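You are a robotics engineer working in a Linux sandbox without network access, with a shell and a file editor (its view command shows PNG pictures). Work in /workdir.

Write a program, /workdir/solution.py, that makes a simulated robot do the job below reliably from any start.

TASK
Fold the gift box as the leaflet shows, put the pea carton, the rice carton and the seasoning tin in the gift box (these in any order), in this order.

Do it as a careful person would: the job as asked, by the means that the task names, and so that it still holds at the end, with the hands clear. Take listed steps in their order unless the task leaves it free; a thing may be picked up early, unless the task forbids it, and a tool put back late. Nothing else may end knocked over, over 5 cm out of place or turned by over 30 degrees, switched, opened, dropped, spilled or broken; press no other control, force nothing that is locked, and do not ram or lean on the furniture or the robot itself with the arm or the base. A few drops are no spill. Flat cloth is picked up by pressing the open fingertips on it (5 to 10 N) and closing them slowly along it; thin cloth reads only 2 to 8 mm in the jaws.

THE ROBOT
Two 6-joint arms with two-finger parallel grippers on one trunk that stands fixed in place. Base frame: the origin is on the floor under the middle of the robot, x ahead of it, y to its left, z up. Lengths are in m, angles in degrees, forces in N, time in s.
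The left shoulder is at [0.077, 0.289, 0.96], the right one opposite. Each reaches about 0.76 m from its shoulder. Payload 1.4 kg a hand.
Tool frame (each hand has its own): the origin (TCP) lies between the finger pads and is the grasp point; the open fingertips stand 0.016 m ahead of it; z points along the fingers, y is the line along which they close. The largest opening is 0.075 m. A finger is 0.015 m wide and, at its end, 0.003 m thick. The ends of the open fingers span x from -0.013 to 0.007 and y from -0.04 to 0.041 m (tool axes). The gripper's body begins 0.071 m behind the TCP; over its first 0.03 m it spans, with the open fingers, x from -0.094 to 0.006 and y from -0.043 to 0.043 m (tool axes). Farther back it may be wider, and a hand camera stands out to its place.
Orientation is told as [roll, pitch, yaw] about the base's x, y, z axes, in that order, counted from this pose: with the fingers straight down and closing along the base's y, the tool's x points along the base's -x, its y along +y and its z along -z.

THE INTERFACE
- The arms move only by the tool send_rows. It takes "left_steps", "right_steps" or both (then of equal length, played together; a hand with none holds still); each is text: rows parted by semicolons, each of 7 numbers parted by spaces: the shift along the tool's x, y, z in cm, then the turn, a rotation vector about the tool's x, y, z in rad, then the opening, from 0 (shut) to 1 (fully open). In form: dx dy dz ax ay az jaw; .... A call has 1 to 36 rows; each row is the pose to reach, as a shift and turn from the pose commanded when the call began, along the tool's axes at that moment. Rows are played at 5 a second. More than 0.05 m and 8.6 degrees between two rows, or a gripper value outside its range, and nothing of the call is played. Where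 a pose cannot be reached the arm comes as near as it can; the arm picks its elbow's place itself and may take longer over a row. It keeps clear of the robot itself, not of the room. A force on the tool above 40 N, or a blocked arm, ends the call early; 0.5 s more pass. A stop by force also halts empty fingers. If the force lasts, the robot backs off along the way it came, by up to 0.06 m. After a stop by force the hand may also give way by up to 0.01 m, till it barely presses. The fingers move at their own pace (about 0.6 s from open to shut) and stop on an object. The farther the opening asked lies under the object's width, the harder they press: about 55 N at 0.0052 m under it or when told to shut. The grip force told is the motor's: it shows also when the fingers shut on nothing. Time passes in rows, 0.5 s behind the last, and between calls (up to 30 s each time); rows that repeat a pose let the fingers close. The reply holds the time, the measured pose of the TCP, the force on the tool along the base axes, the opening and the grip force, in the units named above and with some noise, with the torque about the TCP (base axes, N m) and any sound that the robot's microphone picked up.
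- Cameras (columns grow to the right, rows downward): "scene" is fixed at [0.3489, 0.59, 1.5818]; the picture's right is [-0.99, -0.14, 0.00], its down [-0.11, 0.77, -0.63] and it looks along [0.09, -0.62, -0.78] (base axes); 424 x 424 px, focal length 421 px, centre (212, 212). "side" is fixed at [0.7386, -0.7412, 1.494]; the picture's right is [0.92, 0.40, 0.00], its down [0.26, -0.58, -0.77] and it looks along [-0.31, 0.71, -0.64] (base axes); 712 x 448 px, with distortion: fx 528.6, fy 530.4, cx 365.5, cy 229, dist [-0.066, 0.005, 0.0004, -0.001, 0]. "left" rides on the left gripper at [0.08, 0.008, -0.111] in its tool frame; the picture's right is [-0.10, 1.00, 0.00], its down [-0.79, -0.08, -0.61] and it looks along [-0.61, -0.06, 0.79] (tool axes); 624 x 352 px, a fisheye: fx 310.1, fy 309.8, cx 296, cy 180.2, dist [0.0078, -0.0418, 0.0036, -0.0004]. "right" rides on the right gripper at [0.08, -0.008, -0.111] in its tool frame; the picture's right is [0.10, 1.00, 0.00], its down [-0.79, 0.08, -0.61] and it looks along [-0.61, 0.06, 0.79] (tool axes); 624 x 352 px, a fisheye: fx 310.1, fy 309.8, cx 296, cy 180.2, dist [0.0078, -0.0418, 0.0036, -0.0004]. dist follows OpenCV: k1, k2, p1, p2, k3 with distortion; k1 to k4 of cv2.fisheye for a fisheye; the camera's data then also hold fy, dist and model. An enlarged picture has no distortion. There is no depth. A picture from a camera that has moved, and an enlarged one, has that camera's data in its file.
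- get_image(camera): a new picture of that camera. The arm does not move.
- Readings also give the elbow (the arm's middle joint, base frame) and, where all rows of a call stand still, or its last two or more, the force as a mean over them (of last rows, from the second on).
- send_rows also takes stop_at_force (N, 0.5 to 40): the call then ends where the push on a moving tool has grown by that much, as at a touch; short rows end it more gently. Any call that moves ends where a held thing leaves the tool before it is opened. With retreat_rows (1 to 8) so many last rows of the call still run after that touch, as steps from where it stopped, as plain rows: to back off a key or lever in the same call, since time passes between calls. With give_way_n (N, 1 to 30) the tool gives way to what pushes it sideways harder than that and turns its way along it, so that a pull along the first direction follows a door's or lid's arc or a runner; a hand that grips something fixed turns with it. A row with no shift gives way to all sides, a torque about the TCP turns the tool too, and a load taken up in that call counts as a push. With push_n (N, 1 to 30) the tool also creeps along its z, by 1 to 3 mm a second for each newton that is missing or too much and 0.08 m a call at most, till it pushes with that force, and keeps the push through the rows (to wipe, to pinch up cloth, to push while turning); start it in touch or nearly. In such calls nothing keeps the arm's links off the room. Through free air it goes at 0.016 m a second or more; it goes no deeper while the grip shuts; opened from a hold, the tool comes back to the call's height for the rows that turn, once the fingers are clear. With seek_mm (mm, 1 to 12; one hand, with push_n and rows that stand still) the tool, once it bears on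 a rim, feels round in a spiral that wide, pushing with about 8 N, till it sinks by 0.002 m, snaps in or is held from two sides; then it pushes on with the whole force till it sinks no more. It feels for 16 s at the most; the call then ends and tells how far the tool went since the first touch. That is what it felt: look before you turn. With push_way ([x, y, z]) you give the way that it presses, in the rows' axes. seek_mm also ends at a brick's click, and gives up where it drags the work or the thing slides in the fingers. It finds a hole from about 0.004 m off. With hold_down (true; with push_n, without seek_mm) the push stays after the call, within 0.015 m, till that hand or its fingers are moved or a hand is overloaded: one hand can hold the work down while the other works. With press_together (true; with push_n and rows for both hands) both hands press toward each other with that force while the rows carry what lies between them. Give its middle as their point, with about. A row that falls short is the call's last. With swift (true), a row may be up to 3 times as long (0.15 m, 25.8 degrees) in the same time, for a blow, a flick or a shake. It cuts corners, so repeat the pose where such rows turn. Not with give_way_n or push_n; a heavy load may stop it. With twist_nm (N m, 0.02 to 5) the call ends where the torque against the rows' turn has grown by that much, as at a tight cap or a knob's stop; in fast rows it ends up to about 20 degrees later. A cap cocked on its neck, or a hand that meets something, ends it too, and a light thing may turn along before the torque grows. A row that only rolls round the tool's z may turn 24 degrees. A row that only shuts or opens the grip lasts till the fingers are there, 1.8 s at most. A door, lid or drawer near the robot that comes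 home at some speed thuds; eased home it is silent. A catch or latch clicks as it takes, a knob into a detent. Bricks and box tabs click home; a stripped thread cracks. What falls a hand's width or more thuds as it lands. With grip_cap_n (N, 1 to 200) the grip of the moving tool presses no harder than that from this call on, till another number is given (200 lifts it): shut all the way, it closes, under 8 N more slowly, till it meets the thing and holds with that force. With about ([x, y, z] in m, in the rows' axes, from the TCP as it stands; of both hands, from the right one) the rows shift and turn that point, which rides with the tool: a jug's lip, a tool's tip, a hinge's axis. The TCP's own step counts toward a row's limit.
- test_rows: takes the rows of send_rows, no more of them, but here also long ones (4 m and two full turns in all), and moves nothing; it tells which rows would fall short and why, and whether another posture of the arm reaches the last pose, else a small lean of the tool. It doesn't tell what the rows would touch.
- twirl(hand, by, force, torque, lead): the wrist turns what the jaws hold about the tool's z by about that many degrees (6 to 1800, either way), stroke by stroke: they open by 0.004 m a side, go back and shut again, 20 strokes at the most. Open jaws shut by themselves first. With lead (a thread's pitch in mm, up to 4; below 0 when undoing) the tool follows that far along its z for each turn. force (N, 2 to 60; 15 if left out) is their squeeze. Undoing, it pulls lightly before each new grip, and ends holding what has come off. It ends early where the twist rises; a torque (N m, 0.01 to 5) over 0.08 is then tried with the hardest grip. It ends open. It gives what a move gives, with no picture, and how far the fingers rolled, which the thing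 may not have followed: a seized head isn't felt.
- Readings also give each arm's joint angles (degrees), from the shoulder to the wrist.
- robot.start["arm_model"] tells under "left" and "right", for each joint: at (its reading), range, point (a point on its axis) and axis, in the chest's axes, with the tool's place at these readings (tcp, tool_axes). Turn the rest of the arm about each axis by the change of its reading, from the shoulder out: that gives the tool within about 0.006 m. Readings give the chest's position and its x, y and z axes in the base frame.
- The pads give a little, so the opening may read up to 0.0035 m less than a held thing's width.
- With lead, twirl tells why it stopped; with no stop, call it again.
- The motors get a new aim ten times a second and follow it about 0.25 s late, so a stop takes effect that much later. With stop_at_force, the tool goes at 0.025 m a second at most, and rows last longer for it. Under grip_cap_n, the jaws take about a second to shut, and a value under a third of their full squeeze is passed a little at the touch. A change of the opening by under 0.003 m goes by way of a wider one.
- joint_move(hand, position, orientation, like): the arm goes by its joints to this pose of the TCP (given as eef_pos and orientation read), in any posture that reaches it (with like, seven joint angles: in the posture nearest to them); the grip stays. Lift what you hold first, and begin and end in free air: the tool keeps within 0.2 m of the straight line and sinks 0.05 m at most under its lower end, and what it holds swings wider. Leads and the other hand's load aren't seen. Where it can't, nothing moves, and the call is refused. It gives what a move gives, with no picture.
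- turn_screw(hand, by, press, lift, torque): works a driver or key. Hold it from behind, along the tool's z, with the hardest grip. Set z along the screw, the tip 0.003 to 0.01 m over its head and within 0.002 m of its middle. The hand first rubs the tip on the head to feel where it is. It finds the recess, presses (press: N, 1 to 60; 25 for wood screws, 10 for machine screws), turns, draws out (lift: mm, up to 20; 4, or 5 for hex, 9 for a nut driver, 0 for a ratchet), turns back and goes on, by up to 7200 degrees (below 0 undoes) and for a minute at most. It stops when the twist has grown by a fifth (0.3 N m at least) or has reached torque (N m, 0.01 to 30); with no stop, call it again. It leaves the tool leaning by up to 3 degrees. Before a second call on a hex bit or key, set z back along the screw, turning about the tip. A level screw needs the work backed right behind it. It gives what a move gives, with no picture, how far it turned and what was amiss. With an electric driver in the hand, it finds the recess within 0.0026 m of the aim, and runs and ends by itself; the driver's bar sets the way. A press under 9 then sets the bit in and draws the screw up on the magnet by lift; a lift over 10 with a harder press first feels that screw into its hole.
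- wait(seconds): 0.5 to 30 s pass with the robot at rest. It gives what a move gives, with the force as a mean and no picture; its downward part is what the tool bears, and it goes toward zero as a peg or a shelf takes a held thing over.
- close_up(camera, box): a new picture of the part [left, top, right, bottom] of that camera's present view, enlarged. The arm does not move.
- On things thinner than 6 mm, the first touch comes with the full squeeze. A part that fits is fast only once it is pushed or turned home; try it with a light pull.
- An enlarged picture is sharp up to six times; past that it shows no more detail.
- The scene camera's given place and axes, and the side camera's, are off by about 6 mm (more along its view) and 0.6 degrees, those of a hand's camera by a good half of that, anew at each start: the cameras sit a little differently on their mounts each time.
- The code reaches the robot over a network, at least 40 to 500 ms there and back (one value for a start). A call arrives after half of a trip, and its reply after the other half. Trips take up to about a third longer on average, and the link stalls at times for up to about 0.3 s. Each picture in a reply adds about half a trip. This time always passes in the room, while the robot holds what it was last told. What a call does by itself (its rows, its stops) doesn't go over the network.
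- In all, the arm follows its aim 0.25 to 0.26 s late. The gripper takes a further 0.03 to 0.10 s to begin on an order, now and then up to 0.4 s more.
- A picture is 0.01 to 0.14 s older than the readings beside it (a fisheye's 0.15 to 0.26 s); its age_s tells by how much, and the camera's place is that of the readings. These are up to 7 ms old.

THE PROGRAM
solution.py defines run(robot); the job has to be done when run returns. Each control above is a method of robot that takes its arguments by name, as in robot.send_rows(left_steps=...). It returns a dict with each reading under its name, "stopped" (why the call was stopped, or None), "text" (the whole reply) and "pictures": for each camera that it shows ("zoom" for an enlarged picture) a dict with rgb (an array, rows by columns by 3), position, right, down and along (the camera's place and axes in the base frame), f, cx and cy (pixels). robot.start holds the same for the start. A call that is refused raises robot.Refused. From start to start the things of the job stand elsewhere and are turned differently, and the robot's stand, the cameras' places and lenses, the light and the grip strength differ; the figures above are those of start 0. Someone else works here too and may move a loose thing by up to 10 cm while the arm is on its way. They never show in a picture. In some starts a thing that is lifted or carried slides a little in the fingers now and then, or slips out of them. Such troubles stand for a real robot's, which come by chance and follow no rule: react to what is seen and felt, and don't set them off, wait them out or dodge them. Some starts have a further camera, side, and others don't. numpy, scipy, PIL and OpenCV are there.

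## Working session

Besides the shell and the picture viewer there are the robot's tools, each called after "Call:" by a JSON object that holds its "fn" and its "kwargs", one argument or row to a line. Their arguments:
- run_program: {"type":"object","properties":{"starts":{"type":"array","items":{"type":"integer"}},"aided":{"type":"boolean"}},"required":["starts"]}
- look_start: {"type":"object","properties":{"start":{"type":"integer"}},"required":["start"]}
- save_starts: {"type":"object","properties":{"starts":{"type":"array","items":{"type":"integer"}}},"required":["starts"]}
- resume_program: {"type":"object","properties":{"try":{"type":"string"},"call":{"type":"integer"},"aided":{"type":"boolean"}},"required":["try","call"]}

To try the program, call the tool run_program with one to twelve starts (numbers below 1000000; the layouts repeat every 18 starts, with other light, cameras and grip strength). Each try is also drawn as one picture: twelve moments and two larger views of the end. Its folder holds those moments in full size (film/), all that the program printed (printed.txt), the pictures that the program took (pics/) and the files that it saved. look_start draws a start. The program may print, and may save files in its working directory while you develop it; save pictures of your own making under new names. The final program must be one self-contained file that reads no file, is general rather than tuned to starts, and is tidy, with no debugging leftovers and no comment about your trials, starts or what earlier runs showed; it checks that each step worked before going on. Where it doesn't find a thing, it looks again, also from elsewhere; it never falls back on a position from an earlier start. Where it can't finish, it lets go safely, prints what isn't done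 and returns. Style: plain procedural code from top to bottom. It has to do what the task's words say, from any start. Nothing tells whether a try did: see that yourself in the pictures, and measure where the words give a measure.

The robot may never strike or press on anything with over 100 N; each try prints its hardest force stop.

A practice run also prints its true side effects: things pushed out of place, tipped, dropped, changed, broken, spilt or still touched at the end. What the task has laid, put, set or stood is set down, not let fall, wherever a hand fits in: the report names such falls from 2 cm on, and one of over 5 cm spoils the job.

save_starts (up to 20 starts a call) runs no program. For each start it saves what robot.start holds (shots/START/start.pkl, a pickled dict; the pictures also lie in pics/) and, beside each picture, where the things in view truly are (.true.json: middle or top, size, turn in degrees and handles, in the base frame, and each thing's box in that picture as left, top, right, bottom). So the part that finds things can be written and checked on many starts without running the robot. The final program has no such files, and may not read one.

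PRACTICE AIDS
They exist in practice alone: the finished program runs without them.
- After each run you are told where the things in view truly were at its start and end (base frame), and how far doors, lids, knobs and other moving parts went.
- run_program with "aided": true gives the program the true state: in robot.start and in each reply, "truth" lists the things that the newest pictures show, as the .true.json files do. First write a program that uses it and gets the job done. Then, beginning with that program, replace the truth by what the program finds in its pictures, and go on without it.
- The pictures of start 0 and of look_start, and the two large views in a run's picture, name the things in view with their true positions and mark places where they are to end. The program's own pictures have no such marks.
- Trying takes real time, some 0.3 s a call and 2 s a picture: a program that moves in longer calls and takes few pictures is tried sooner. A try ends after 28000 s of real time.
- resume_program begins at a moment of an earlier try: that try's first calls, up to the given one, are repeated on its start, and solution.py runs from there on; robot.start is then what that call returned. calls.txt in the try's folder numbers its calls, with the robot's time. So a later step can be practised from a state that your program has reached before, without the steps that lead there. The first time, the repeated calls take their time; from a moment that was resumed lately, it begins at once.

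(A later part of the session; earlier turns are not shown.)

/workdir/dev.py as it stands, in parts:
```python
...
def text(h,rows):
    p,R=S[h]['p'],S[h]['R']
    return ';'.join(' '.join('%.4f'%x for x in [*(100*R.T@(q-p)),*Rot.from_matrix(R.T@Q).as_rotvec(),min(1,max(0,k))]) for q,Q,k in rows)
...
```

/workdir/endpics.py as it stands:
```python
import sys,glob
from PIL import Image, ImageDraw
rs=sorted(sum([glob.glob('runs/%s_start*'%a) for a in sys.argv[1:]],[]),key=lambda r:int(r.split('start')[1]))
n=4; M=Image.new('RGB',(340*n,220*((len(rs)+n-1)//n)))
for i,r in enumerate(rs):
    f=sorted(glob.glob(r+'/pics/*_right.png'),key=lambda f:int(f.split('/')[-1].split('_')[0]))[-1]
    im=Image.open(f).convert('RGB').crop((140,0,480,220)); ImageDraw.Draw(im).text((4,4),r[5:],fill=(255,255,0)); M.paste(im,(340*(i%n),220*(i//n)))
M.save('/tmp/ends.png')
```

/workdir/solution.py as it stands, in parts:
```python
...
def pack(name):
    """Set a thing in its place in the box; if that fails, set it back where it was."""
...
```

Call:
{"fn": "run_program", "kwargs": {
  "starts": [109,110,111,112,113,114,115,116,138,142],
  "aided": false
}}

```text
start 109: the program ran to its end; ended at 821 s after 449 calls; force stops 0; side effects: none; picture: runs/080_start109/film.png
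truly, at the start (base frame, m): gift box middle [0.365, 0.141, 0.741], turned -52.0 degrees; pea carton middle [0.45, -0.229, 0.772], turned 82.0 degrees; gift box inside top [0.368, 0.143, 0.743], turned -52.0 degrees; rice carton middle [0.533, -0.241, 0.772], turned 82.0 degrees; seasoning tin middle [0.475, -0.349, 0.772], turned -8.0 degrees; gift box front wall middle [0.289, 0.083, 0.741], turned to 0.0 degrees (shut 90.0, open 0.0); gift box left front ear middle [0.205, 0.195, 0.741], turned to 0.0 degrees (shut 90.0, open 0.0); gift box left outer wall middle [0.28, 0.252, 0.741], turned to 0.0 degrees (shut 90.0, open 0.0); gift box right front ear middle [0.376, -0.028, 0.741], turned to 0.0 degrees (shut 90.0, open 0.0); gift box back wall middle [0.441, 0.199, 0.741], turned to 0.0 degrees (shut 90.0, open 0.0); gift box right outer wall middle [0.45, 0.03, 0.741], turned to 0.0 degrees (shut 90.0, open 0.0); gift box left wall top middle [0.261, 0.276, 0.741], turned to 0.0 degrees (shut 90.0, open 0.0); gift box right wall top middle [0.469, 0.006, 0.741], turned to 0.0 degrees (shut 90.0, open 0.0); gift box left inner wall middle [0.244, 0.299, 0.741], turned to 0.0 degrees (shut 90.0, open 0.0); gift box left back ear middle [0.354, 0.31, 0.741], turned to 0.0 degrees (shut 90.0, open 0.0); gift box right back ear middle [0.526, 0.087, 0.741], turned to 0.0 degrees (shut 90.0, open 0.0)
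truly, at the end (base frame, m): gift box middle [0.347, 0.076, 0.741], turned -34.0 degrees; pea carton middle [0.405, 0.043, 0.765], turned 57.0 degrees; gift box inside top [0.349, 0.079, 0.743], turned -34.0 degrees; rice carton middle [0.291, 0.126, 0.765], turned 48.0 degrees; seasoning tin middle [0.35, 0.076, 0.765], turned 49.0 degrees; maple board middle [0.485, -0.282, 0.745], turned -8.0 degrees; gift box left back ear middle [0.277, 0.169, 0.767], turned to 89.6 degrees (shut 90.0, open 0.0); gift box left wall top middle [0.255, 0.137, 0.795], turned to 87.6 degrees (shut 90.0, open 0.0); gift box right front ear middle [0.417, -0.017, 0.767], turned to 89.6 degrees (shut 90.0, open 0.0); gift box left outer wall middle [0.253, 0.139, 0.768], turned to 89.5 degrees (shut 90.0, open 0.0); gift box back wall middle [0.385, 0.133, 0.768], turned to 90.3 degrees (shut 90.0, open 0.0); gift box left inner wall middle [0.259, 0.135, 0.769], turned to 91.6 degrees (shut 90.0, open 0.0); gift box front wall middle [0.308, 0.018, 0.768], turned to 89.2 degrees (shut 90.0, open 0.0); gift box right wall top middle [0.438, 0.015, 0.795], turned to 87.3 degrees (shut 90.0, open 0.0); gift box right outer wall middle [0.441, 0.013, 0.768], turned to 89.5 degrees (shut 90.0, open 0.0); gift box right inner wall middle [0.435, 0.017, 0.769], turned to 91.9 degrees (shut 90.0, open 0.0)
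truly, parts that move: gift box front wall turns from 90 (shut) to 0 (open) degrees: 0 at the start, 0 to 151.8 on the way, 89.2 at the end; gift box left front ear turns from 90 (shut) to 0 (open) degrees: 0 at the start, -42 to 144.4 on the way, 89.6 at the end; gift box left outer wall turns from 90 (shut) to 0 (open) degrees: 0 at the start, 0 to 90.5 on the way, 89.5 at the end; gift box right front ear turns from 90 (shut) to 0 (open) degrees: 0 at the start, -50.3 to 140.5 on the way, 89.6 at the end; gift box back wall turns from 90 (shut) to 0 (open) degrees: 0 at the start, 0 to 139.3 on the way, 90.3 at the end; gift box right outer wall turns from 90 (shut) to 0 (open) degrees: 0 at the start, -0.1 to 90.5 on the way, 89.5 at the end; gift box left wall top turns from 90 (shut) to 0 (open) degrees: 0 at the start, -0.2 to 99 on the way, 87.6 at the end; gift box right wall top turns from 90 (shut) to 0 (open) degrees: 0 at the start, 0 to 98.6 on the way, 87.3 at the end

start 110: the program ran to its end; ended at 643 s after 438 calls; force stops 1, the hardest at 40 N; side effects: none; picture: runs/080_start110/film.png
truly, at the start (base frame, m): gift box middle [0.415, 0.25, 0.741], turned 74.0 degrees; pea carton middle [0.499, -0.177, 0.772], turned -56.0 degrees; gift box inside top [0.411, 0.251, 0.743], turned 74.0 degrees; rice carton middle [0.429, -0.224, 0.772], turned -56.0 degrees; seasoning tin middle [0.399, -0.104, 0.772], turned -146.0 degrees; maple board middle [0.437, -0.16, 0.745], turned -146.0 degrees; gift box left inner wall middle [0.36, 0.058, 0.741], turned to 0.0 degrees (shut 90.0, open 0.0); gift box left back ear middle [0.285, 0.141, 0.741], turned to 0.0 degrees (shut 90.0, open 0.0); gift box left wall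 top middle [0.368, 0.087, 0.741], turned to 0.0 degrees (shut 90.0, open 0.0); gift box left outer wall middle [0.376, 0.115, 0.741], turned to 0.0 degrees (shut 90.0, open 0.0); gift box back wall middle [0.323, 0.276, 0.741], turned to 0.0 degrees (shut 90.0, open 0.0); gift box left front ear middle [0.466, 0.088, 0.741], turned to 0.0 degrees (shut 90.0, open 0.0); gift box front wall middle [0.507, 0.223, 0.741], turned to 0.0 degrees (shut 90.0, open 0.0); gift box right back ear middle [0.363, 0.411, 0.741], turned to 0.0 degrees (shut 90.0, open 0.0); gift box right outer wall middle [0.454, 0.384, 0.741], turned to 0.0 degrees (shut 90.0, open 0.0); gift box right wall top middle [0.462, 0.413, 0.741], turned to 0.0 degrees (shut 90.0, open 0.0)
truly, at the end (base frame, m): gift box middle [0.345, 0.123, 0.741], turned -38.0 degrees; pea carton middle [0.395, 0.08, 0.765], turned 53.0 degrees; gift box inside top [0.347, 0.126, 0.743], turned -38.0 degrees; rice carton middle [0.289, 0.165, 0.765], turned 49.0 degrees; seasoning tin middle [0.347, 0.123, 0.765], turned -122.0 degrees; maple board middle [0.437, -0.16, 0.745], turned -146.0 degrees; gift box left back ear middle [0.283, 0.221, 0.768], turned to 89.6 degrees (shut 90.0, open 0.0); gift box left wall top middle [0.258, 0.191, 0.795], turned to 87.7 degrees (shut 90.0, open 0.0); gift box left outer wall middle [0.256, 0.193, 0.768], turned to 89.5 degrees (shut 90.0, open 0.0); gift box left inner wall middle [0.261, 0.189, 0.769], turned to 91.5 degrees (shut 90.0, open 0.0); gift box back wall middle [0.388, 0.177, 0.768], turned to 88.4 degrees (shut 90.0, open 0.0); gift box left front ear middle [0.235, 0.161, 0.766], turned to 89.6 degrees (shut 90.0, open 0.0); gift box right front ear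 middle [0.408, 0.025, 0.766], turned to 89.6 degrees (shut 90.0, open 0.0); gift box right wall top middle [0.431, 0.054, 0.795], turned to 88.6 degrees (shut 90.0, open 0.0); gift box front wall middle [0.303, 0.069, 0.768], turned to 91.4 degrees (shut 90.0, open 0.0); gift box right back ear middle [0.456, 0.085, 0.768], turned to 89.6 degrees (shut 90.0, open 0.0)
truly, parts that move: gift box left inner wall turns from 90 (shut) to 0 (open) degrees: 0 at the start, 0 to 110.4 on the way, 91.5 at the end; gift box left back ear turns from 90 (shut) to 0 (open) degrees: 0 at the start, -6.8 to 157.5 on the way, 89.6 at the end; gift box left wall top turns from 90 (shut) to 0 (open) degrees: 0 at the start, -0.1 to 99.7 on the way, 87.7 at the end; gift box left outer wall turns from 90 (shut) to 0 (open) degrees: 0 at the start, 0 to 90.5 on the way, 89.5 at the end; gift box back wall turns from 90 (shut) to 0 (open) degrees: 0 at the start, 0 to 139.6 on the way, 88.4 at the end; gift box left front ear turns from 90 (shut) to 0 (open) degrees: 0 at the start, -55 to 158 on the way, 89.6 at the end; gift box front wall turns from 90 (shut) to 0 (open) degrees: 0 at the start, 0 to 155.4 on the way, 91.4 at the end; gift box right back ear turns from 90 (shut) to 0 (open) degrees: 0 at the start, -6.8 to 149.9 on the way, 89.6 at the end

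start 111: the program ran to its end; ended at 828 s after 465 calls; force stops 0; side effects: none; picture: runs/080_start111/film.png
truly, at the start (base frame, m): gift box middle [0.391, 0.289, 0.741], turned 118.0 degrees; pea carton middle [0.395, -0.123, 0.772], turned 123.0 degrees; gift box inside top [0.388, 0.287, 0.743], turned 118.0 degrees; rice carton middle [0.465, -0.077, 0.772], turned 123.0 degrees; seasoning tin middle [0.494, -0.197, 0.772], turned 33.0 degrees; gift box back wall middle [0.306, 0.244, 0.741], turned to 0.0 degrees (shut 90.0, open 0.0); gift box left back ear middle [0.373, 0.12, 0.741], turned to 0.0 degrees (shut 90.0, open 0.0); gift box left outer wall middle [0.456, 0.165, 0.741], turned to 0.0 degrees (shut 90.0, open 0.0); gift box left wall top middle [0.47, 0.138, 0.741], turned to 0.0 degrees (shut 90.0, open 0.0); gift box left inner wall middle [0.483, 0.112, 0.741], turned to 0.0 degrees (shut 90.0, open 0.0); gift box left front ear middle [0.54, 0.208, 0.741], turned to 0.0 degrees (shut 90.0, open 0.0); gift box front wall middle [0.476, 0.333, 0.741], turned to 0.0 degrees (shut 90.0, open 0.0); gift box right back ear middle [0.242, 0.37, 0.741], turned to 0.0 degrees (shut 90.0, open 0.0); gift box right outer wall middle [0.326, 0.413, 0.741], turned to 0.0 degrees (shut 90.0, open 0.0); gift box right wall top middle [0.312, 0.439, 0.741], turned to 0.0 degrees (shut 90.0, open 0.0); gift box right front ear middle [0.41, 0.457, 0.741], turned to 0.0 degrees (shut 90.0, open 0.0)
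truly, at the end (base frame, m): gift box middle [0.35, 0.133, 0.741], turned 149.0 degrees; pea carton middle [0.406, 0.094, 0.765], turned -119.0 degrees; gift box inside top [0.348, 0.13, 0.743], turned 149.0 degrees; rice carton middle [0.294, 0.17, 0.765], turned -124.0 degrees; seasoning tin middle [0.346, 0.13, 0.765], turned 94.0 degrees; gift box right front ear middle [0.276, 0.223, 0.767], turned to 89.6 degrees (shut 90.0, open 0.0); gift box right wall top middle [0.256, 0.19, 0.795], turned to 88.5 degrees (shut 90.0, open 0.0); maple board middle [0.457, -0.14, 0.745], turned 33.0 degrees; gift box front wall middle [0.386, 0.192, 0.768], turned to 90.4 degrees (shut 90.0, open 0.0); gift box right outer wall middle [0.253, 0.192, 0.768], turned to 89.5 degrees (shut 90.0, open 0.0); gift box right inner wall middle [0.259, 0.188, 0.769], turned to 90.7 degrees (shut 90.0, open 0.0); gift box left front ear middle [0.464, 0.108, 0.767], turned to 89.6 degrees (shut 90.0, open 0.0); gift box back wall middle [0.314, 0.074, 0.768], turned to 88.6 degrees (shut 90.0, open 0.0); gift box left wall top middle [0.444, 0.076, 0.795], turned to 88.7 degrees (shut 90.0, open 0.0); gift box left back ear middle [0.424, 0.043, 0.768], turned to 89.6 degrees (shut 90.0, open 0.0); gift box left inner wall middle [0.441, 0.078, 0.769], turned to 90.6 degrees (shut 90.0, open 0.0)
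truly, parts that move: gift box back wall turns from 90 (shut) to 0 (open) degrees: 0 at the start, 0 to 153.6 on the way, 88.6 at the end; gift box left back ear turns from 90 (shut) to 0 (open) degrees: 0 at the start, -48.8 to 139.1 on the way, 89.6 at the end; gift box left outer wall turns from 90 (shut) to 0 (open) degrees: 0 at the start, 0 to 91.4 on the way, 89.5 at the end; gift box left wall top turns from 90 (shut) to 0 (open) degrees: 0 at the start, -0.1 to 96.3 on the way, 88.7 at the end; gift box left inner wall turns from 90 (shut) to 0 (open) degrees: 0 at the start, -0.1 to 110.1 on the way, 90.6 at the end; gift box left front ear turns from 90 (shut) to 0 (open) degrees: 0 at the start, -9.3 to 149.3 on the way, 89.6 at the end; gift box front wall turns from 90 (shut) to 0 (open) degrees: 0 at the start, 0 to 140.8 on the way, 90.4 at the end; gift box right back ear turns from 90 (shut) to 0 (open) degrees: 0 at the start, -48.8 to 147.6 on the way, 89.6 at the end

start 112: the program ran to its end; ended at 686 s after 444 calls; force stops 0; side effects: none; picture: runs/080_start112/film.png
truly, at the start (base frame, m): gift box middle [0.367, 0.31, 0.741], turned -110.0 degrees; pea carton middle [0.379, -0.203, 0.772], turned -60.0 degrees; gift box inside top [0.371, 0.309, 0.743], turned -110.0 degrees; rice carton middle [0.307, -0.246, 0.772], turned -60.0 degrees; seasoning tin middle [0.284, -0.124, 0.772], turned -150.0 degrees; maple board middle [0.319, -0.183, 0.745], turned -150.0 degrees; gift box right wall top middle [0.309, 0.151, 0.741], turned to 0.0 degrees (shut 90.0, open 0.0); gift box right outer wall middle [0.319, 0.179, 0.741], turned to 0.0 degrees (shut 90.0, open 0.0); gift box right inner wall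 middle [0.299, 0.123, 0.741], turned to 0.0 degrees (shut 90.0, open 0.0); gift box right front ear middle [0.23, 0.21, 0.741], turned to 0.0 degrees (shut 90.0, open 0.0); gift box right back ear middle [0.407, 0.146, 0.741], turned to 0.0 degrees (shut 90.0, open 0.0); gift box front wall middle [0.277, 0.343, 0.741], turned to 0.0 degrees (shut 90.0, open 0.0); gift box back wall middle [0.457, 0.278, 0.741], turned to 0.0 degrees (shut 90.0, open 0.0); gift box left outer wall middle [0.415, 0.442, 0.741], turned to 0.0 degrees (shut 90.0, open 0.0); gift box left front ear middle [0.326, 0.475, 0.741], turned to 0.0 degrees (shut 90.0, open 0.0); gift box left back ear middle [0.504, 0.41, 0.741], turned to 0.0 degrees (shut 90.0, open 0.0)
truly, at the end (base frame, m): gift box middle [0.348, 0.076, 0.741], turned 144.0 degrees; pea carton middle [0.403, 0.034, 0.765], turned 56.0 degrees; gift box inside top [0.345, 0.073, 0.743], turned 144.0 degrees; rice carton middle [0.296, 0.118, 0.765], turned 52.0 degrees; seasoning tin middle [0.349, 0.073, 0.765], turned -173.0 degrees; maple board middle [0.319, -0.183, 0.745], turned -150.0 degrees; gift box right front ear middle [0.282, 0.173, 0.768], turned to 89.6 degrees (shut 90.0, open 0.0); gift box right wall top middle [0.259, 0.141, 0.795], turned to 89.3 degrees (shut 90.0, open 0.0); gift box left back ear middle [0.413, -0.021, 0.768], turned to 89.6 degrees (shut 90.0, open 0.0); gift box right outer wall middle [0.256, 0.143, 0.768], turned to 89.4 degrees (shut 90.0, open 0.0); gift box right inner wall middle [0.262, 0.139, 0.769], turned to 89.9 degrees (shut 90.0, open 0.0); gift box front wall middle [0.389, 0.132, 0.768], turned to 88.0 degrees (shut 90.0, open 0.0); gift box left wall top middle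 [0.436, 0.01, 0.795], turned to 88.9 degrees (shut 90.0, open 0.0); gift box back wall middle [0.306, 0.019, 0.768], turned to 87.4 degrees (shut 90.0, open 0.0); gift box left outer wall middle [0.439, 0.008, 0.768], turned to 89.4 degrees (shut 90.0, open 0.0); gift box left inner wall middle [0.433, 0.013, 0.769], turned to 90.3 degrees (shut 90.0, open 0.0)
truly, parts that move: gift box right wall top turns from 90 (shut) to 0 (open) degrees: 0 at the start, -0.1 to 99.5 on the way, 89.3 at the end; gift box right outer wall turns from 90 (shut) to 0 (open) degrees: 0 at the start, 0 to 90.5 on the way, 89.4 at the end; gift box right inner wall turns from 90 (shut) to 0 (open) degrees: 0 at the start, 0 to 112.1 on the way, 89.9 at the end; gift box right front ear turns from 90 (shut) to 0 (open) degrees: 0 at the start, -4.6 to 156 on the way, 89.6 at the end; gift box right back ear turns from 90 (shut) to 0 (open) degrees: 0 at the start, -62.3 to 147.3 on the way, 89.6 at the end; gift box front wall turns from 90 (shut) to 0 (open) degrees: 0 at the start, 0 to 137.9 on the way, 88 at the end; gift box back wall turns from 90 (shut) to 0 (open) degrees: 0 at the start, 0 to 157.7 on the way, 87.4 at the end; gift box left outer wall turns from 90 (shut) to 0 (open) degrees: 0 at the start, 0 to 90.5 on the way, 89.4 at the end

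start 113: the program ran to its end; ended at 790 s after 426 calls; force stops 0; side effects: none; picture: runs/080_start113/film.png
truly, at the start (base frame, m): gift box middle [0.507, 0.171, 0.741], turned -94.0 degrees; pea carton middle [0.514, -0.19, 0.772], turned 3.0 degrees; gift box inside top [0.511, 0.171, 0.743], turned -94.0 degrees; rice carton middle [0.519, -0.274, 0.772], turned 3.0 degrees; seasoning tin middle [0.401, -0.238, 0.772], turned -87.0 degrees; gift box front wall middle [0.412, 0.178, 0.741], turned to 0.0 degrees (shut 90.0, open 0.0); gift box right front ear middle [0.404, 0.037, 0.741], turned to 0.0 degrees (shut 90.0, open 0.0); gift box left front ear middle [0.422, 0.318, 0.741], turned to 0.0 degrees (shut 90.0, open 0.0); gift box right outer wall middle [0.498, 0.032, 0.741], turned to 0.0 degrees (shut 90.0, open 0.0); gift box left outer wall middle [0.516, 0.311, 0.741], turned to 0.0 degrees (shut 90.0, open 0.0); gift box right wall top middle [0.496, 0.002, 0.741], turned to 0.0 degrees (shut 90.0, open 0.0); gift box right inner wall middle [0.494, -0.027, 0.741], turned to 0.0 degrees (shut 90.0, open 0.0); gift box left wall top middle [0.518, 0.341, 0.741], turned to 0.0 degrees (shut 90.0, open 0.0); gift box back wall middle [0.602, 0.165, 0.741], turned to 0.0 degrees (shut 90.0, open 0.0); gift box left inner wall middle [0.52, 0.37, 0.741], turned to 0.0 degrees (shut 90.0, open 0.0); gift box right back ear middle [0.592, 0.025, 0.741], turned to 0.0 degrees (shut 90.0, open 0.0)
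truly, at the end (base frame, m): gift box middle [0.407, 0.08, 0.741], turned 146.0 degrees; pea carton middle [0.467, 0.041, 0.765], turned 56.0 degrees; gift box inside top [0.405, 0.077, 0.743], turned 146.0 degrees; rice carton middle [0.356, 0.114, 0.765], turned 55.0 degrees; seasoning tin middle [0.405, 0.071, 0.765], turned -43.0 degrees; maple board middle [0.469, -0.235, 0.745], turned -87.0 degrees; gift box right front ear middle [0.337, 0.174, 0.766], turned to 89.6 degrees (shut 90.0, open 0.0); gift box right wall top middle [0.316, 0.143, 0.795], turned to 88.0 degrees (shut 90.0, open 0.0); gift box right outer wall middle [0.313, 0.144, 0.768], turned to 89.5 degrees (shut 90.0, open 0.0); gift box right inner wall middle [0.319, 0.14, 0.769], turned to 91.2 degrees (shut 90.0, open 0.0); gift box front wall middle [0.446, 0.137, 0.768], turned to 90.6 degrees (shut 90.0, open 0.0); gift box right back ear middle [0.294, 0.111, 0.767], turned to 89.6 degrees (shut 90.0, open 0.0); gift box left back ear middle [0.476, -0.013, 0.767], turned to 89.6 degrees (shut 90.0, open 0.0); gift box back wall middle [0.368, 0.023, 0.768], turned to 90.3 degrees (shut 90.0, open 0.0); gift box left wall top middle [0.498, 0.018, 0.795], turned to 87.8 degrees (shut 90.0, open 0.0); gift box left outer wall middle [0.501, 0.016, 0.768], turned to 89.5 degrees (shut 90.0, open 0.0)
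truly, parts that move: gift box front wall turns from 90 (shut) to 0 (open) degrees: 0 at the start, 0 to 138.6 on the way, 90.6 at the end; gift box right front ear turns from 90 (shut) to 0 (open) degrees: 0 at the start, -5.6 to 156 on the way, 89.6 at the end; gift box left front ear turns from 90 (shut) to 0 (open) degrees: 0 at the start, -5.6 to 149.4 on the way, 89.6 at the end; gift box right outer wall turns from 90 (shut) to 0 (open) degrees: 0 at the start, -1.9 to 90.5 on the way, 89.5 at the end; gift box left outer wall turns from 90 (shut) to 0 (open) degrees: 0 at the start, 0 to 90.6 on the way, 89.5 at the end; gift box right wall top turns from 90 (shut) to 0 (open) degrees: 0 at the start, 0 to 99.4 on the way, 88 at the end; gift box right inner wall turns from 90 (shut) to 0 (open) degrees: 0 at the start, 0 to 109.7 on the way, 91.2 at the end; gift box left wall top turns from 90 (shut) to 0 (open) degrees: 0 at the start, -0.1 to 91.5 on the way, 87.8 at the end

start 114: the program ran to its end; ended at 715 s after 485 calls; force stops 0; side effects: none; picture: runs/080_start114/film.png
truly, at the start (base frame, m): gift box middle [0.413, 0.098, 0.741], turned 82.0 degrees; pea carton middle [0.437, -0.361, 0.772], turned -174.0 degrees; gift box inside top [0.409, 0.098, 0.743], turned 82.0 degrees; rice carton middle [0.428, -0.278, 0.772], turned -174.0 degrees; seasoning tin middle [0.548, -0.307, 0.772], turned 96.0 degrees; gift box left back ear middle [0.3, -0.028, 0.741], turned to 0.0 degrees (shut 90.0, open 0.0); gift box back wall middle [0.318, 0.111, 0.741], turned to 0.0 degrees (shut 90.0, open 0.0); gift box left outer wall middle [0.393, -0.041, 0.741], turned to 0.0 degrees (shut 90.0, open 0.0); gift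 box left wall top middle [0.389, -0.07, 0.741], turned to 0.0 degrees (shut 90.0, open 0.0); gift box left inner wall middle [0.385, -0.099, 0.741], turned to 0.0 degrees (shut 90.0, open 0.0); gift box right back ear middle [0.339, 0.25, 0.741], turned to 0.0 degrees (shut 90.0, open 0.0); gift box left front ear middle [0.486, -0.055, 0.741], turned to 0.0 degrees (shut 90.0, open 0.0); gift box front wall middle [0.507, 0.084, 0.741], turned to 0.0 degrees (shut 90.0, open 0.0); gift box right outer wall middle [0.432, 0.236, 0.741], turned to 0.0 degrees (shut 90.0, open 0.0); gift box right wall top middle [0.436, 0.266, 0.741], turned to 0.0 degrees (shut 90.0, open 0.0); gift box right inner wall middle [0.441, 0.295, 0.741], turned to 0.0 degrees (shut 90.0, open 0.0)
truly, at the end (base frame, m): gift box middle [0.341, 0.08, 0.741], turned -38.0 degrees; pea carton middle [0.405, 0.04, 0.765], turned -127.0 degrees; gift box inside top [0.343, 0.083, 0.743], turned -38.0 degrees; rice carton middle [0.294, 0.12, 0.765], turned -128.0 degrees; seasoning tin middle [0.351, 0.075, 0.765], turned 153.0 degrees; maple board middle [0.48, -0.314, 0.745], turned 96.0 degrees; gift box left back ear middle [0.277, 0.178, 0.767], turned to 89.6 degrees (shut 90.0, open 0.0); gift box left wall top middle [0.254, 0.148, 0.795], turned to 87.5 degrees (shut 90.0, open 0.0); gift box left outer wall middle [0.251, 0.15, 0.768], turned to 89.5 degrees (shut 90.0, open 0.0); gift box left inner wall middle [0.257, 0.145, 0.769], turned to 91.7 degrees (shut 90.0, open 0.0); gift box right front ear middle [0.404, -0.017, 0.766], turned to 89.6 degrees (shut 90.0, open 0.0); gift box back wall middle [0.383, 0.135, 0.768], turned to 89.3 degrees (shut 90.0, open 0.0); gift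 box right wall top middle [0.428, 0.012, 0.795], turned to 89.4 degrees (shut 90.0, open 0.0); gift box left front ear middle [0.23, 0.118, 0.766], turned to 89.6 degrees (shut 90.0, open 0.0); gift box front wall middle [0.298, 0.026, 0.768], turned to 90.8 degrees (shut 90.0, open 0.0); gift box right outer wall middle [0.43, 0.01, 0.768], turned to 89.5 degrees (shut 90.0, open 0.0)
truly, parts that move: gift box left back ear turns from 90 (shut) to 0 (open) degrees: 0 at the start, -4.5 to 152.1 on the way, 89.6 at the end; gift box back wall turns from 90 (shut) to 0 (open) degrees: 0 at the start, 0 to 137.9 on the way, 89.3 at the end; gift box left outer wall turns from 90 (shut) to 0 (open) degrees: 0 at the start, 0 to 90.5 on the way, 89.5 at the end; gift box left wall top turns from 90 (shut) to 0 (open) degrees: 0 at the start, 0 to 99.2 on the way, 87.5 at the end; gift box left inner wall turns from 90 (shut) to 0 (open) degrees: 0 at the start, 0 to 110.6 on the way, 91.7 at the end; gift box right back ear turns from 90 (shut) to 0 (open) degrees: 0 at the start, -4.5 to 160.1 on the way, 89.6 at the end; gift box left front ear turns from 90 (shut) to 0 (open) degrees: 0 at the start, -59.2 to 160.6 on the way, 89.6 at the end; gift box front wall turns from 90 (shut) to 0 (open) degrees: 0 at the start, -0.1 to 156.7 on the way, 90.8 at the end

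start 115: the program ran to its end; ended at 647 s after 435 calls; force stops 0; side effects: none; picture: runs/080_start115/film.png
truly, at the start (base frame, m): gift box middle [0.446, 0.097, 0.741], turned 69.0 degrees; pea carton middle [0.464, -0.302, 0.772], turned -176.0 degrees; gift box inside top [0.442, 0.098, 0.743], turned 69.0 degrees; rice carton middle [0.458, -0.219, 0.772], turned -176.0 degrees; seasoning tin middle [0.577, -0.252, 0.772], turned 94.0 degrees; gift box left back ear middle [0.307, 0.0, 0.741], turned to 0.0 degrees (shut 90.0, open 0.0); gift box back wall middle [0.357, 0.132, 0.741], turned to 0.0 degrees (shut 90.0, open 0.0); gift box left outer wall middle [0.395, -0.034, 0.741], turned to 0.0 degrees (shut 90.0, open 0.0); gift box left wall top middle [0.384, -0.061, 0.741], turned to 0.0 degrees (shut 90.0, open 0.0); gift box left inner wall middle [0.374, -0.089, 0.741], turned to 0.0 degrees (shut 90.0, open 0.0); gift box left front ear middle [0.483, -0.069, 0.741], turned to 0.0 degrees (shut 90.0, open 0.0); gift box right back ear middle [0.409, 0.262, 0.741], turned to 0.0 degrees (shut 90.0, open 0.0); gift box front wall middle [0.535, 0.062, 0.741], turned to 0.0 degrees (shut 90.0, open 0.0); gift box right outer wall middle [0.497, 0.227, 0.741], turned to 0.0 degrees (shut 90.0, open 0.0); gift box right wall top middle [0.508, 0.255, 0.741], turned to 0.0 degrees (shut 90.0, open 0.0); gift box right inner wall middle [0.519, 0.282, 0.741], turned to 0.0 degrees (shut 90.0, open 0.0)
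truly, at the end (base frame, m): gift box middle [0.405, 0.074, 0.741], turned -35.0 degrees; pea carton middle [0.461, 0.033, 0.765], turned -123.0 degrees; gift box inside top [0.407, 0.078, 0.743], turned -35.0 degrees; rice carton middle [0.347, 0.114, 0.765], turned -127.0 degrees; seasoning tin middle [0.399, 0.069, 0.765], turned 127.0 degrees; maple board middle [0.509, -0.257, 0.745], turned 94.0 degrees; gift box left back ear middle [0.337, 0.17, 0.769], turned to 89.6 degrees (shut 90.0, open 0.0); gift box left wall top middle [0.314, 0.137, 0.795], turned to 88.1 degrees (shut 90.0, open 0.0); gift box left outer wall middle [0.311, 0.139, 0.768], turned to 89.4 degrees (shut 90.0, open 0.0); gift box left inner wall middle [0.317, 0.135, 0.769], turned to 91.1 degrees (shut 90.0, open 0.0); gift box right front ear middle [0.474, -0.02, 0.767], turned to 89.6 degrees (shut 90.0, open 0.0); gift box back wall middle [0.445, 0.133, 0.768], turned to 85.9 degrees (shut 90.0, open 0.0); gift box front wall middle [0.366, 0.017, 0.768], turned to 89.6 degrees (shut 90.0, open 0.0); gift box left front ear middle [0.292, 0.105, 0.767], turned to 89.6 degrees (shut 90.0, open 0.0); gift box right wall top middle [0.496, 0.012, 0.795], turned to 87.7 degrees (shut 90.0, open 0.0); gift box right outer wall middle [0.499, 0.01, 0.768], turned to 89.4 degrees (shut 90.0, open 0.0)
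truly, parts that move: gift box left back ear turns from 90 (shut) to 0 (open) degrees: 0 at the start, -4.2 to 148.6 on the way, 89.6 at the end; gift box back wall turns from 90 (shut) to 0 (open) degrees: 0 at the start, -0.1 to 137.7 on the way, 85.9 at the end; gift box left outer wall turns from 90 (shut) to 0 (open) degrees: 0 at the start, -1.9 to 90.6 on the way, 89.4 at the end; gift box left wall top turns from 90 (shut) to 0 (open) degrees: 0 at the start, 0 to 99.3 on the way, 88.1 at the end; gift box left inner wall turns from 90 (shut) to 0 (open) degrees: 0 at the start, 0 to 109 on the way, 91.1 at the end; gift box left front ear turns from 90 (shut) to 0 (open) degrees: 0 at the start, -64.2 to 147.5 on the way, 89.6 at the end; gift box right back ear turns from 90 (shut) to 0 (open) degrees: 0 at the start, -4.2 to 158.1 on the way, 89.6 at the end; gift box front wall turns from 90 (shut) to 0 (open) degrees: 0 at the start, 0 to 158.3 on the way, 89.6 at the end

start 116: the program ran to its end; ended at 756 s after 449 calls; force stops 0; side effects: none; picture: runs/080_start116/film.png
truly, at the start (base frame, m): gift box middle [0.4, 0.224, 0.741], turned 118.0 degrees; pea carton middle [0.612, -0.22, 0.772], turned -55.0 degrees; gift box inside top [0.396, 0.223, 0.743], turned 118.0 degrees; rice carton middle [0.543, -0.268, 0.772], turned -55.0 degrees; seasoning tin middle [0.511, -0.149, 0.772], turned -145.0 degrees; gift box back wall middle [0.315, 0.18, 0.741], turned to 0.0 degrees (shut 90.0, open 0.0); gift box left back ear middle [0.382, 0.056, 0.741], turned to 0.0 degrees (shut 90.0, open 0.0); gift box right back ear middle [0.25, 0.305, 0.741], turned to 0.0 degrees (shut 90.0, open 0.0); gift box left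 outer wall middle [0.465, 0.101, 0.741], turned to 0.0 degrees (shut 90.0, open 0.0); gift box right outer wall middle [0.334, 0.348, 0.741], turned to 0.0 degrees (shut 90.0, open 0.0); gift box left wall top middle [0.479, 0.074, 0.741], turned to 0.0 degrees (shut 90.0, open 0.0); gift box right wall top middle [0.32, 0.375, 0.741], turned to 0.0 degrees (shut 90.0, open 0.0); gift box front wall middle [0.484, 0.269, 0.741], turned to 0.0 degrees (shut 90.0, open 0.0); gift box left inner wall middle [0.493, 0.048, 0.741], turned to 0.0 degrees (shut 90.0, open 0.0); gift box right inner wall middle [0.306, 0.401, 0.741], turned to 0.0 degrees (shut 90.0, open 0.0); gift box left front ear middle [0.549, 0.144, 0.741], turned to 0.0 degrees (shut 90.0, open 0.0)
truly, at the end (base frame, m): gift box middle [0.347, 0.078, 0.741], turned 146.0 degrees; pea carton middle [0.403, 0.038, 0.765], turned 56.0 degrees; gift box inside top [0.345, 0.075, 0.743], turned 146.0 degrees; rice carton middle [0.296, 0.119, 0.765], turned 55.0 degrees; seasoning tin middle [0.349, 0.075, 0.765], turned -126.0 degrees; gift box right front ear middle [0.278, 0.172, 0.767], turned to 89.6 degrees (shut 90.0, open 0.0); maple board middle [0.55, -0.205, 0.745], turned -145.0 degrees; gift box right wall top middle [0.256, 0.14, 0.795], turned to 88.1 degrees (shut 90.0, open 0.0); gift box right outer wall middle [0.253, 0.142, 0.768], turned to 89.5 degrees (shut 90.0, open 0.0); gift box front wall middle [0.386, 0.135, 0.768], turned to 89.6 degrees (shut 90.0, open 0.0); gift box right inner wall middle [0.259, 0.138, 0.769], turned to 91.1 degrees (shut 90.0, open 0.0); gift box left back ear middle [0.416, -0.016, 0.767], turned to 89.6 degrees (shut 90.0, open 0.0); gift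 box back wall middle [0.308, 0.021, 0.768], turned to 88.8 degrees (shut 90.0, open 0.0); gift box left wall top middle [0.438, 0.016, 0.795], turned to 87.9 degrees (shut 90.0, open 0.0); gift box right back ear middle [0.234, 0.108, 0.767], turned to 89.6 degrees (shut 90.0, open 0.0); gift box left outer wall middle [0.441, 0.014, 0.768], turned to 89.5 degrees (shut 90.0, open 0.0)
truly, parts that move: gift box back wall turns from 90 (shut) to 0 (open) degrees: 0 at the start, 0 to 151.6 on the way, 88.8 at the end; gift box left back ear turns from 90 (shut) to 0 (open) degrees: 0 at the start, -49.5 to 153.5 on the way, 89.6 at the end; gift box right back ear turns from 90 (shut) to 0 (open) degrees: 0 at the start, -41.8 to 147.3 on the way, 89.6 at the end; gift box left outer wall turns from 90 (shut) to 0 (open) degrees: 0 at the start, 0 to 90.5 on the way, 89.5 at the end; gift box right outer wall turns from 90 (shut) to 0 (open) degrees: 0 at the start, 0 to 90.5 on the way, 89.5 at the end; gift box left wall top turns from 90 (shut) to 0 (open) degrees: 0 at the start, 0 to 99.4 on the way, 87.9 at the end; gift box right wall top turns from 90 (shut) to 0 (open) degrees: 0 at the start, -0.1 to 99.7 on the way, 88.1 at the end; gift box front wall turns from 90 (shut) to 0 (open) degrees: 0 at the start, 0 to 138.9 on the way, 89.6 at the end

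start 138: the program ran to its end; ended at 687 s after 460 calls; force stops 0; side effects: none; picture: runs/080_start138/film.png
truly, at the start (base frame, m): gift box middle [0.493, 0.263, 0.741], turned -70.0 degrees; pea carton middle [0.513, -0.199, 0.772], turned -61.0 degrees; gift box inside top [0.497, 0.265, 0.743], turned -70.0 degrees; rice carton middle [0.44, -0.24, 0.772], turned -61.0 degrees; seasoning tin middle [0.42, -0.118, 0.772], turned -151.0 degrees; gift box front wall middle [0.403, 0.231, 0.741], turned to 0.0 degrees (shut 90.0, open 0.0); gift box right front ear middle [0.451, 0.099, 0.741], turned to 0.0 degrees (shut 90.0, open 0.0); gift box left front ear middle [0.357, 0.364, 0.741], turned to 0.0 degrees (shut 90.0, open 0.0); gift box right outer wall middle [0.54, 0.131, 0.741], turned to 0.0 degrees (shut 90.0, open 0.0); gift box right wall top middle [0.55, 0.103, 0.741], turned to 0.0 degrees (shut 90.0, open 0.0); gift box left outer wall middle [0.446, 0.395, 0.741], turned to 0.0 degrees (shut 90.0, open 0.0); maple board middle [0.453, -0.178, 0.745], turned -151.0 degrees; gift box right inner wall middle [0.56, 0.076, 0.741], turned to 0.0 degrees (shut 90.0, open 0.0); gift box left wall top middle [0.436, 0.423, 0.741], turned to 0.0 degrees (shut 90.0, open 0.0); gift box left inner wall middle [0.426, 0.451, 0.741], turned to 0.0 degrees (shut 90.0, open 0.0); gift box back wall middle [0.583, 0.295, 0.741], turned to 0.0 degrees (shut 90.0, open 0.0)
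truly, at the end (base frame, m): gift box middle [0.388, 0.117, 0.741], turned -35.0 degrees; pea carton middle [0.446, 0.077, 0.765], turned 55.0 degrees; gift box inside top [0.391, 0.12, 0.743], turned -35.0 degrees; rice carton middle [0.336, 0.163, 0.765], turned 49.0 degrees; seasoning tin middle [0.381, 0.112, 0.765], turned -104.0 degrees; maple board middle [0.453, -0.178, 0.745], turned -151.0 degrees; gift box left back ear middle [0.32, 0.211, 0.766], turned to 89.6 degrees (shut 90.0, open 0.0); gift box left wall top middle [0.298, 0.181, 0.795], turned to 88.8 degrees (shut 90.0, open 0.0); gift box left outer wall middle [0.296, 0.183, 0.768], turned to 89.5 degrees (shut 90.0, open 0.0); gift box left inner wall middle [0.302, 0.179, 0.769], turned to 90.4 degrees (shut 90.0, open 0.0); gift box back wall middle [0.428, 0.173, 0.768], turned to 91.3 degrees (shut 90.0, open 0.0); gift box left front ear middle [0.276, 0.15, 0.767], turned to 89.6 degrees (shut 90.0, open 0.0); gift box right front ear middle [0.456, 0.022, 0.767], turned to 89.6 degrees (shut 90.0, open 0.0); gift box front wall middle [0.348, 0.061, 0.768], turned to 90.1 degrees (shut 90.0, open 0.0); gift box right wall top middle [0.478, 0.053, 0.795], turned to 88.7 degrees (shut 90.0, open 0.0); gift box right outer wall middle [0.481, 0.051, 0.768], turned to 89.5 degrees (shut 90.0, open 0.0)
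truly, parts that move: gift box front wall turns from 90 (shut) to 0 (open) degrees: 0 at the start, 0 to 161.6 on the way, 90.1 at the end; gift box right front ear turns from 90 (shut) to 0 (open) degrees: 0 at the start, -74.5 to 146.7 on the way, 89.6 at the end; gift box left front ear turns from 90 (shut) to 0 (open) degrees: 0 at the start, -74.5 to 146.4 on the way, 89.6 at the end; gift box right outer wall turns from 90 (shut) to 0 (open) degrees: 0 at the start, 0 to 90.5 on the way, 89.5 at the end; gift box right wall top turns from 90 (shut) to 0 (open) degrees: 0 at the start, 0 to 99.3 on the way, 88.7 at the end; gift box left outer wall turns from 90 (shut) to 0 (open) degrees: 0 at the start, -1.7 to 90.5 on the way, 89.5 at the end; gift box right inner wall turns from 90 (shut) to 0 (open) degrees: 0 at the start, 0 to 107.9 on the way, 90.6 at the end; gift box left wall top turns from 90 (shut) to 0 (open) degrees: 0 at the start, -0.1 to 99.9 on the way, 88.8 at the end

start 142: the program ran to its end; ended at 765 s after 459 calls; force stops 0; side effects: none; picture: runs/080_start142/film.png
truly, at the start (base frame, m): gift box middle [0.3, 0.203, 0.741], turned -109.0 degrees; pea carton middle [0.536, -0.197, 0.772], turned -79.0 degrees; gift box inside top [0.304, 0.201, 0.743], turned -109.0 degrees; rice carton middle [0.453, -0.213, 0.772], turned -79.0 degrees; seasoning tin middle [0.473, -0.091, 0.772], turned -169.0 degrees; gift box right outer wall middle [0.254, 0.07, 0.741], turned to 0.0 degrees (shut 90.0, open 0.0); gift box back wall middle [0.391, 0.171, 0.741], turned to 0.0 degrees (shut 90.0, open 0.0); gift box right back ear middle [0.343, 0.039, 0.741], turned to 0.0 degrees (shut 90.0, open 0.0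); gift box right wall top middle [0.244, 0.042, 0.741], turned to 0.0 degrees (shut 90.0, open 0.0); gift box front wall middle [0.21, 0.234, 0.741], turned to 0.0 degrees (shut 90.0, open 0.0); gift box right inner wall middle [0.234, 0.015, 0.741], turned to 0.0 degrees (shut 90.0, open 0.0); gift box right front ear middle [0.165, 0.101, 0.741], turned to 0.0 degrees (shut 90.0, open 0.0); gift box left outer wall middle [0.347, 0.335, 0.741], turned to 0.0 degrees (shut 90.0, open 0.0); gift box left back ear middle [0.436, 0.304, 0.741], turned to 0.0 degrees (shut 90.0, open 0.0); gift box left wall top middle [0.357, 0.363, 0.741], turned to 0.0 degrees (shut 90.0, open 0.0); gift box left front ear middle [0.258, 0.367, 0.741], turned to 0.0 degrees (shut 90.0, open 0.0)
truly, at the end (base frame, m): gift box middle [0.342, 0.11, 0.741], turned 147.0 degrees; pea carton middle [0.403, 0.071, 0.765], turned 63.0 degrees; gift box inside top [0.34, 0.107, 0.743], turned 147.0 degrees; rice carton middle [0.291, 0.151, 0.765], turned -124.0 degrees; seasoning tin middle [0.349, 0.102, 0.765], turned -161.0 degrees; maple board middle [0.486, -0.158, 0.745], turned -169.0 degrees; gift box right wall top middle [0.25, 0.171, 0.795], turned to 87.7 degrees (shut 90.0, open 0.0); gift box front wall middle [0.38, 0.168, 0.768], turned to 89.7 degrees (shut 90.0, open 0.0); gift box right outer wall middle [0.247, 0.173, 0.768], turned to 89.5 degrees (shut 90.0, open 0.0); gift box right inner wall middle [0.253, 0.169, 0.769], turned to 91.5 degrees (shut 90.0, open 0.0); leaflet middle [0.651, 0.262, 0.873], turned -95.0 degrees; gift box left back ear middle [0.413, 0.017, 0.768], turned to 89.6 degrees (shut 90.0, open 0.0); gift box back wall middle [0.304,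 0.052, 0.768], turned to 87.6 degrees (shut 90.0, open 0.0); gift box left wall top middle [0.435, 0.05, 0.795], turned to 87.2 degrees (shut 90.0, open 0.0); gift box left front ear middle [0.456, 0.082, 0.767], turned to 89.6 degrees (shut 90.0, open 0.0); gift box left outer wall middle [0.437, 0.048, 0.768], turned to 89.5 degrees (shut 90.0, open 0.0)
truly, parts that move: gift box right outer wall turns from 90 (shut) to 0 (open) degrees: 0 at the start, 0 to 90.6 on the way, 89.5 at the end; gift box back wall turns from 90 (shut) to 0 (open) degrees: 0 at the start, -0.1 to 151.6 on the way, 87.6 at the end; gift box right back ear turns from 90 (shut) to 0 (open) degrees: 0 at the start, -41.8 to 149.1 on the way, 89.6 at the end; gift box right wall top turns from 90 (shut) to 0 (open) degrees: 0 at the start, 0 to 99.7 on the way, 87.7 at the end; gift box front wall turns from 90 (shut) to 0 (open) degrees: 0 at the start, 0 to 139.5 on the way, 89.7 at the end; gift box right inner wall turns from 90 (shut) to 0 (open) degrees: 0 at the start, 0 to 108.7 on the way, 91.5 at the end; gift box right front ear turns from 90 (shut) to 0 (open) degrees: 0 at the start, -6.7 to 152.1 on the way, 89.6 at the end; gift box left outer wall turns from 90 (shut) to 0 (open) degrees: 0 at the start, 0 to 90.8 on the way, 89.5 at the end
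```

```bash
cd /workdir
wc -c runs/080_start*/printed.txt | head -12; python3 endpics.py 080
python3 - <<'EOF'
import glob
for r in sorted(glob.glob('/workdir/runs/080_start*')):
    fs=sorted(glob.glob(r+'/pics/*.png'),key=lambda f:int(f.split('/')[-1].split('_')[0]))
    last=max(i for i,f in enumerate(fs) if f.endswith('left.png'))
    print(r[-8:], sum(f.endswith('right.png') for f in fs[last:]), 'right pictures while packing')
EOF
```

```text
0 runs/080_start109/printed.txt
0 runs/080_start110/printed.txt
0 runs/080_start111/printed.txt
0 runs/080_start112/printed.txt
0 runs/080_start113/printed.txt
0 runs/080_start114/printed.txt
0 runs/080_start115/printed.txt
0 runs/080_start116/printed.txt
0 runs/080_start138/printed.txt
0 runs/080_start142/printed.txt
0 total
start109 12 right pictures while packing
start110 12 right pictures while packing
start111 12 right pictures while packing
start112 12 right pictures while packing
start113 12 right pictures while packing
start114 14 right pictures while packing
start115 12 right pictures while packing
start116 12 right pictures while packing
start138 12 right pictures while packing
start142 12 right pictures while packing
```

View /tmp/ends.png

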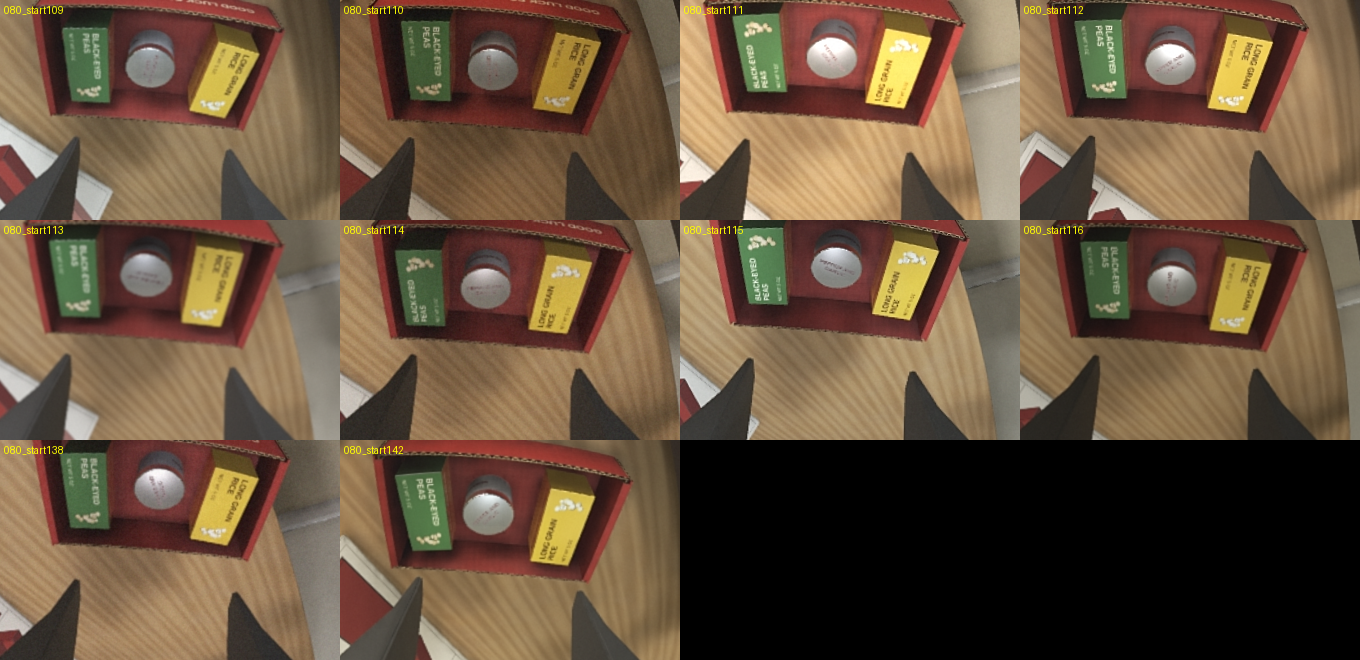

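```bash
cd /workdir && cat > packpics.py <<'EOF'
import glob,sys
from PIL import Image, ImageDraw
key=lambda f:int(f.split('/')[-1].split('_')[0]); out=[]
for r in sys.argv[1:]:
    fs=sorted(glob.glob('runs/%s/pics/*.png'%r),key=key); last=max(i for i,f in enumerate(fs) if f.endswith('left.png')); out+=[f for f in fs[last:] if f.endswith('right.png')]
n,w,h=5,260,147; M=Image.new('RGB',(w*n,h*((len(out)+n-1)//n)))
for i,f in enumerate(out):
    im=Image.open(f).convert('RGB').resize((w,h)); ImageDraw.Draw(im).text((4,4),f.split('/')[1][4:]+' '+f.split('/')[-1][:3],fill=(255,255,0)); M.paste(im,(w*(i%n),h*(i//n)))
M.save('/tmp/pack.png')
EOF
python3 packpics.py 080_start114; md5sum solution.py final_080.py
```

```text
5882c6e66a05cca3a9b2d155ae7559c1  solution.py
5882c6e66a05cca3a9b2d155ae7559c1  final_080.py
```

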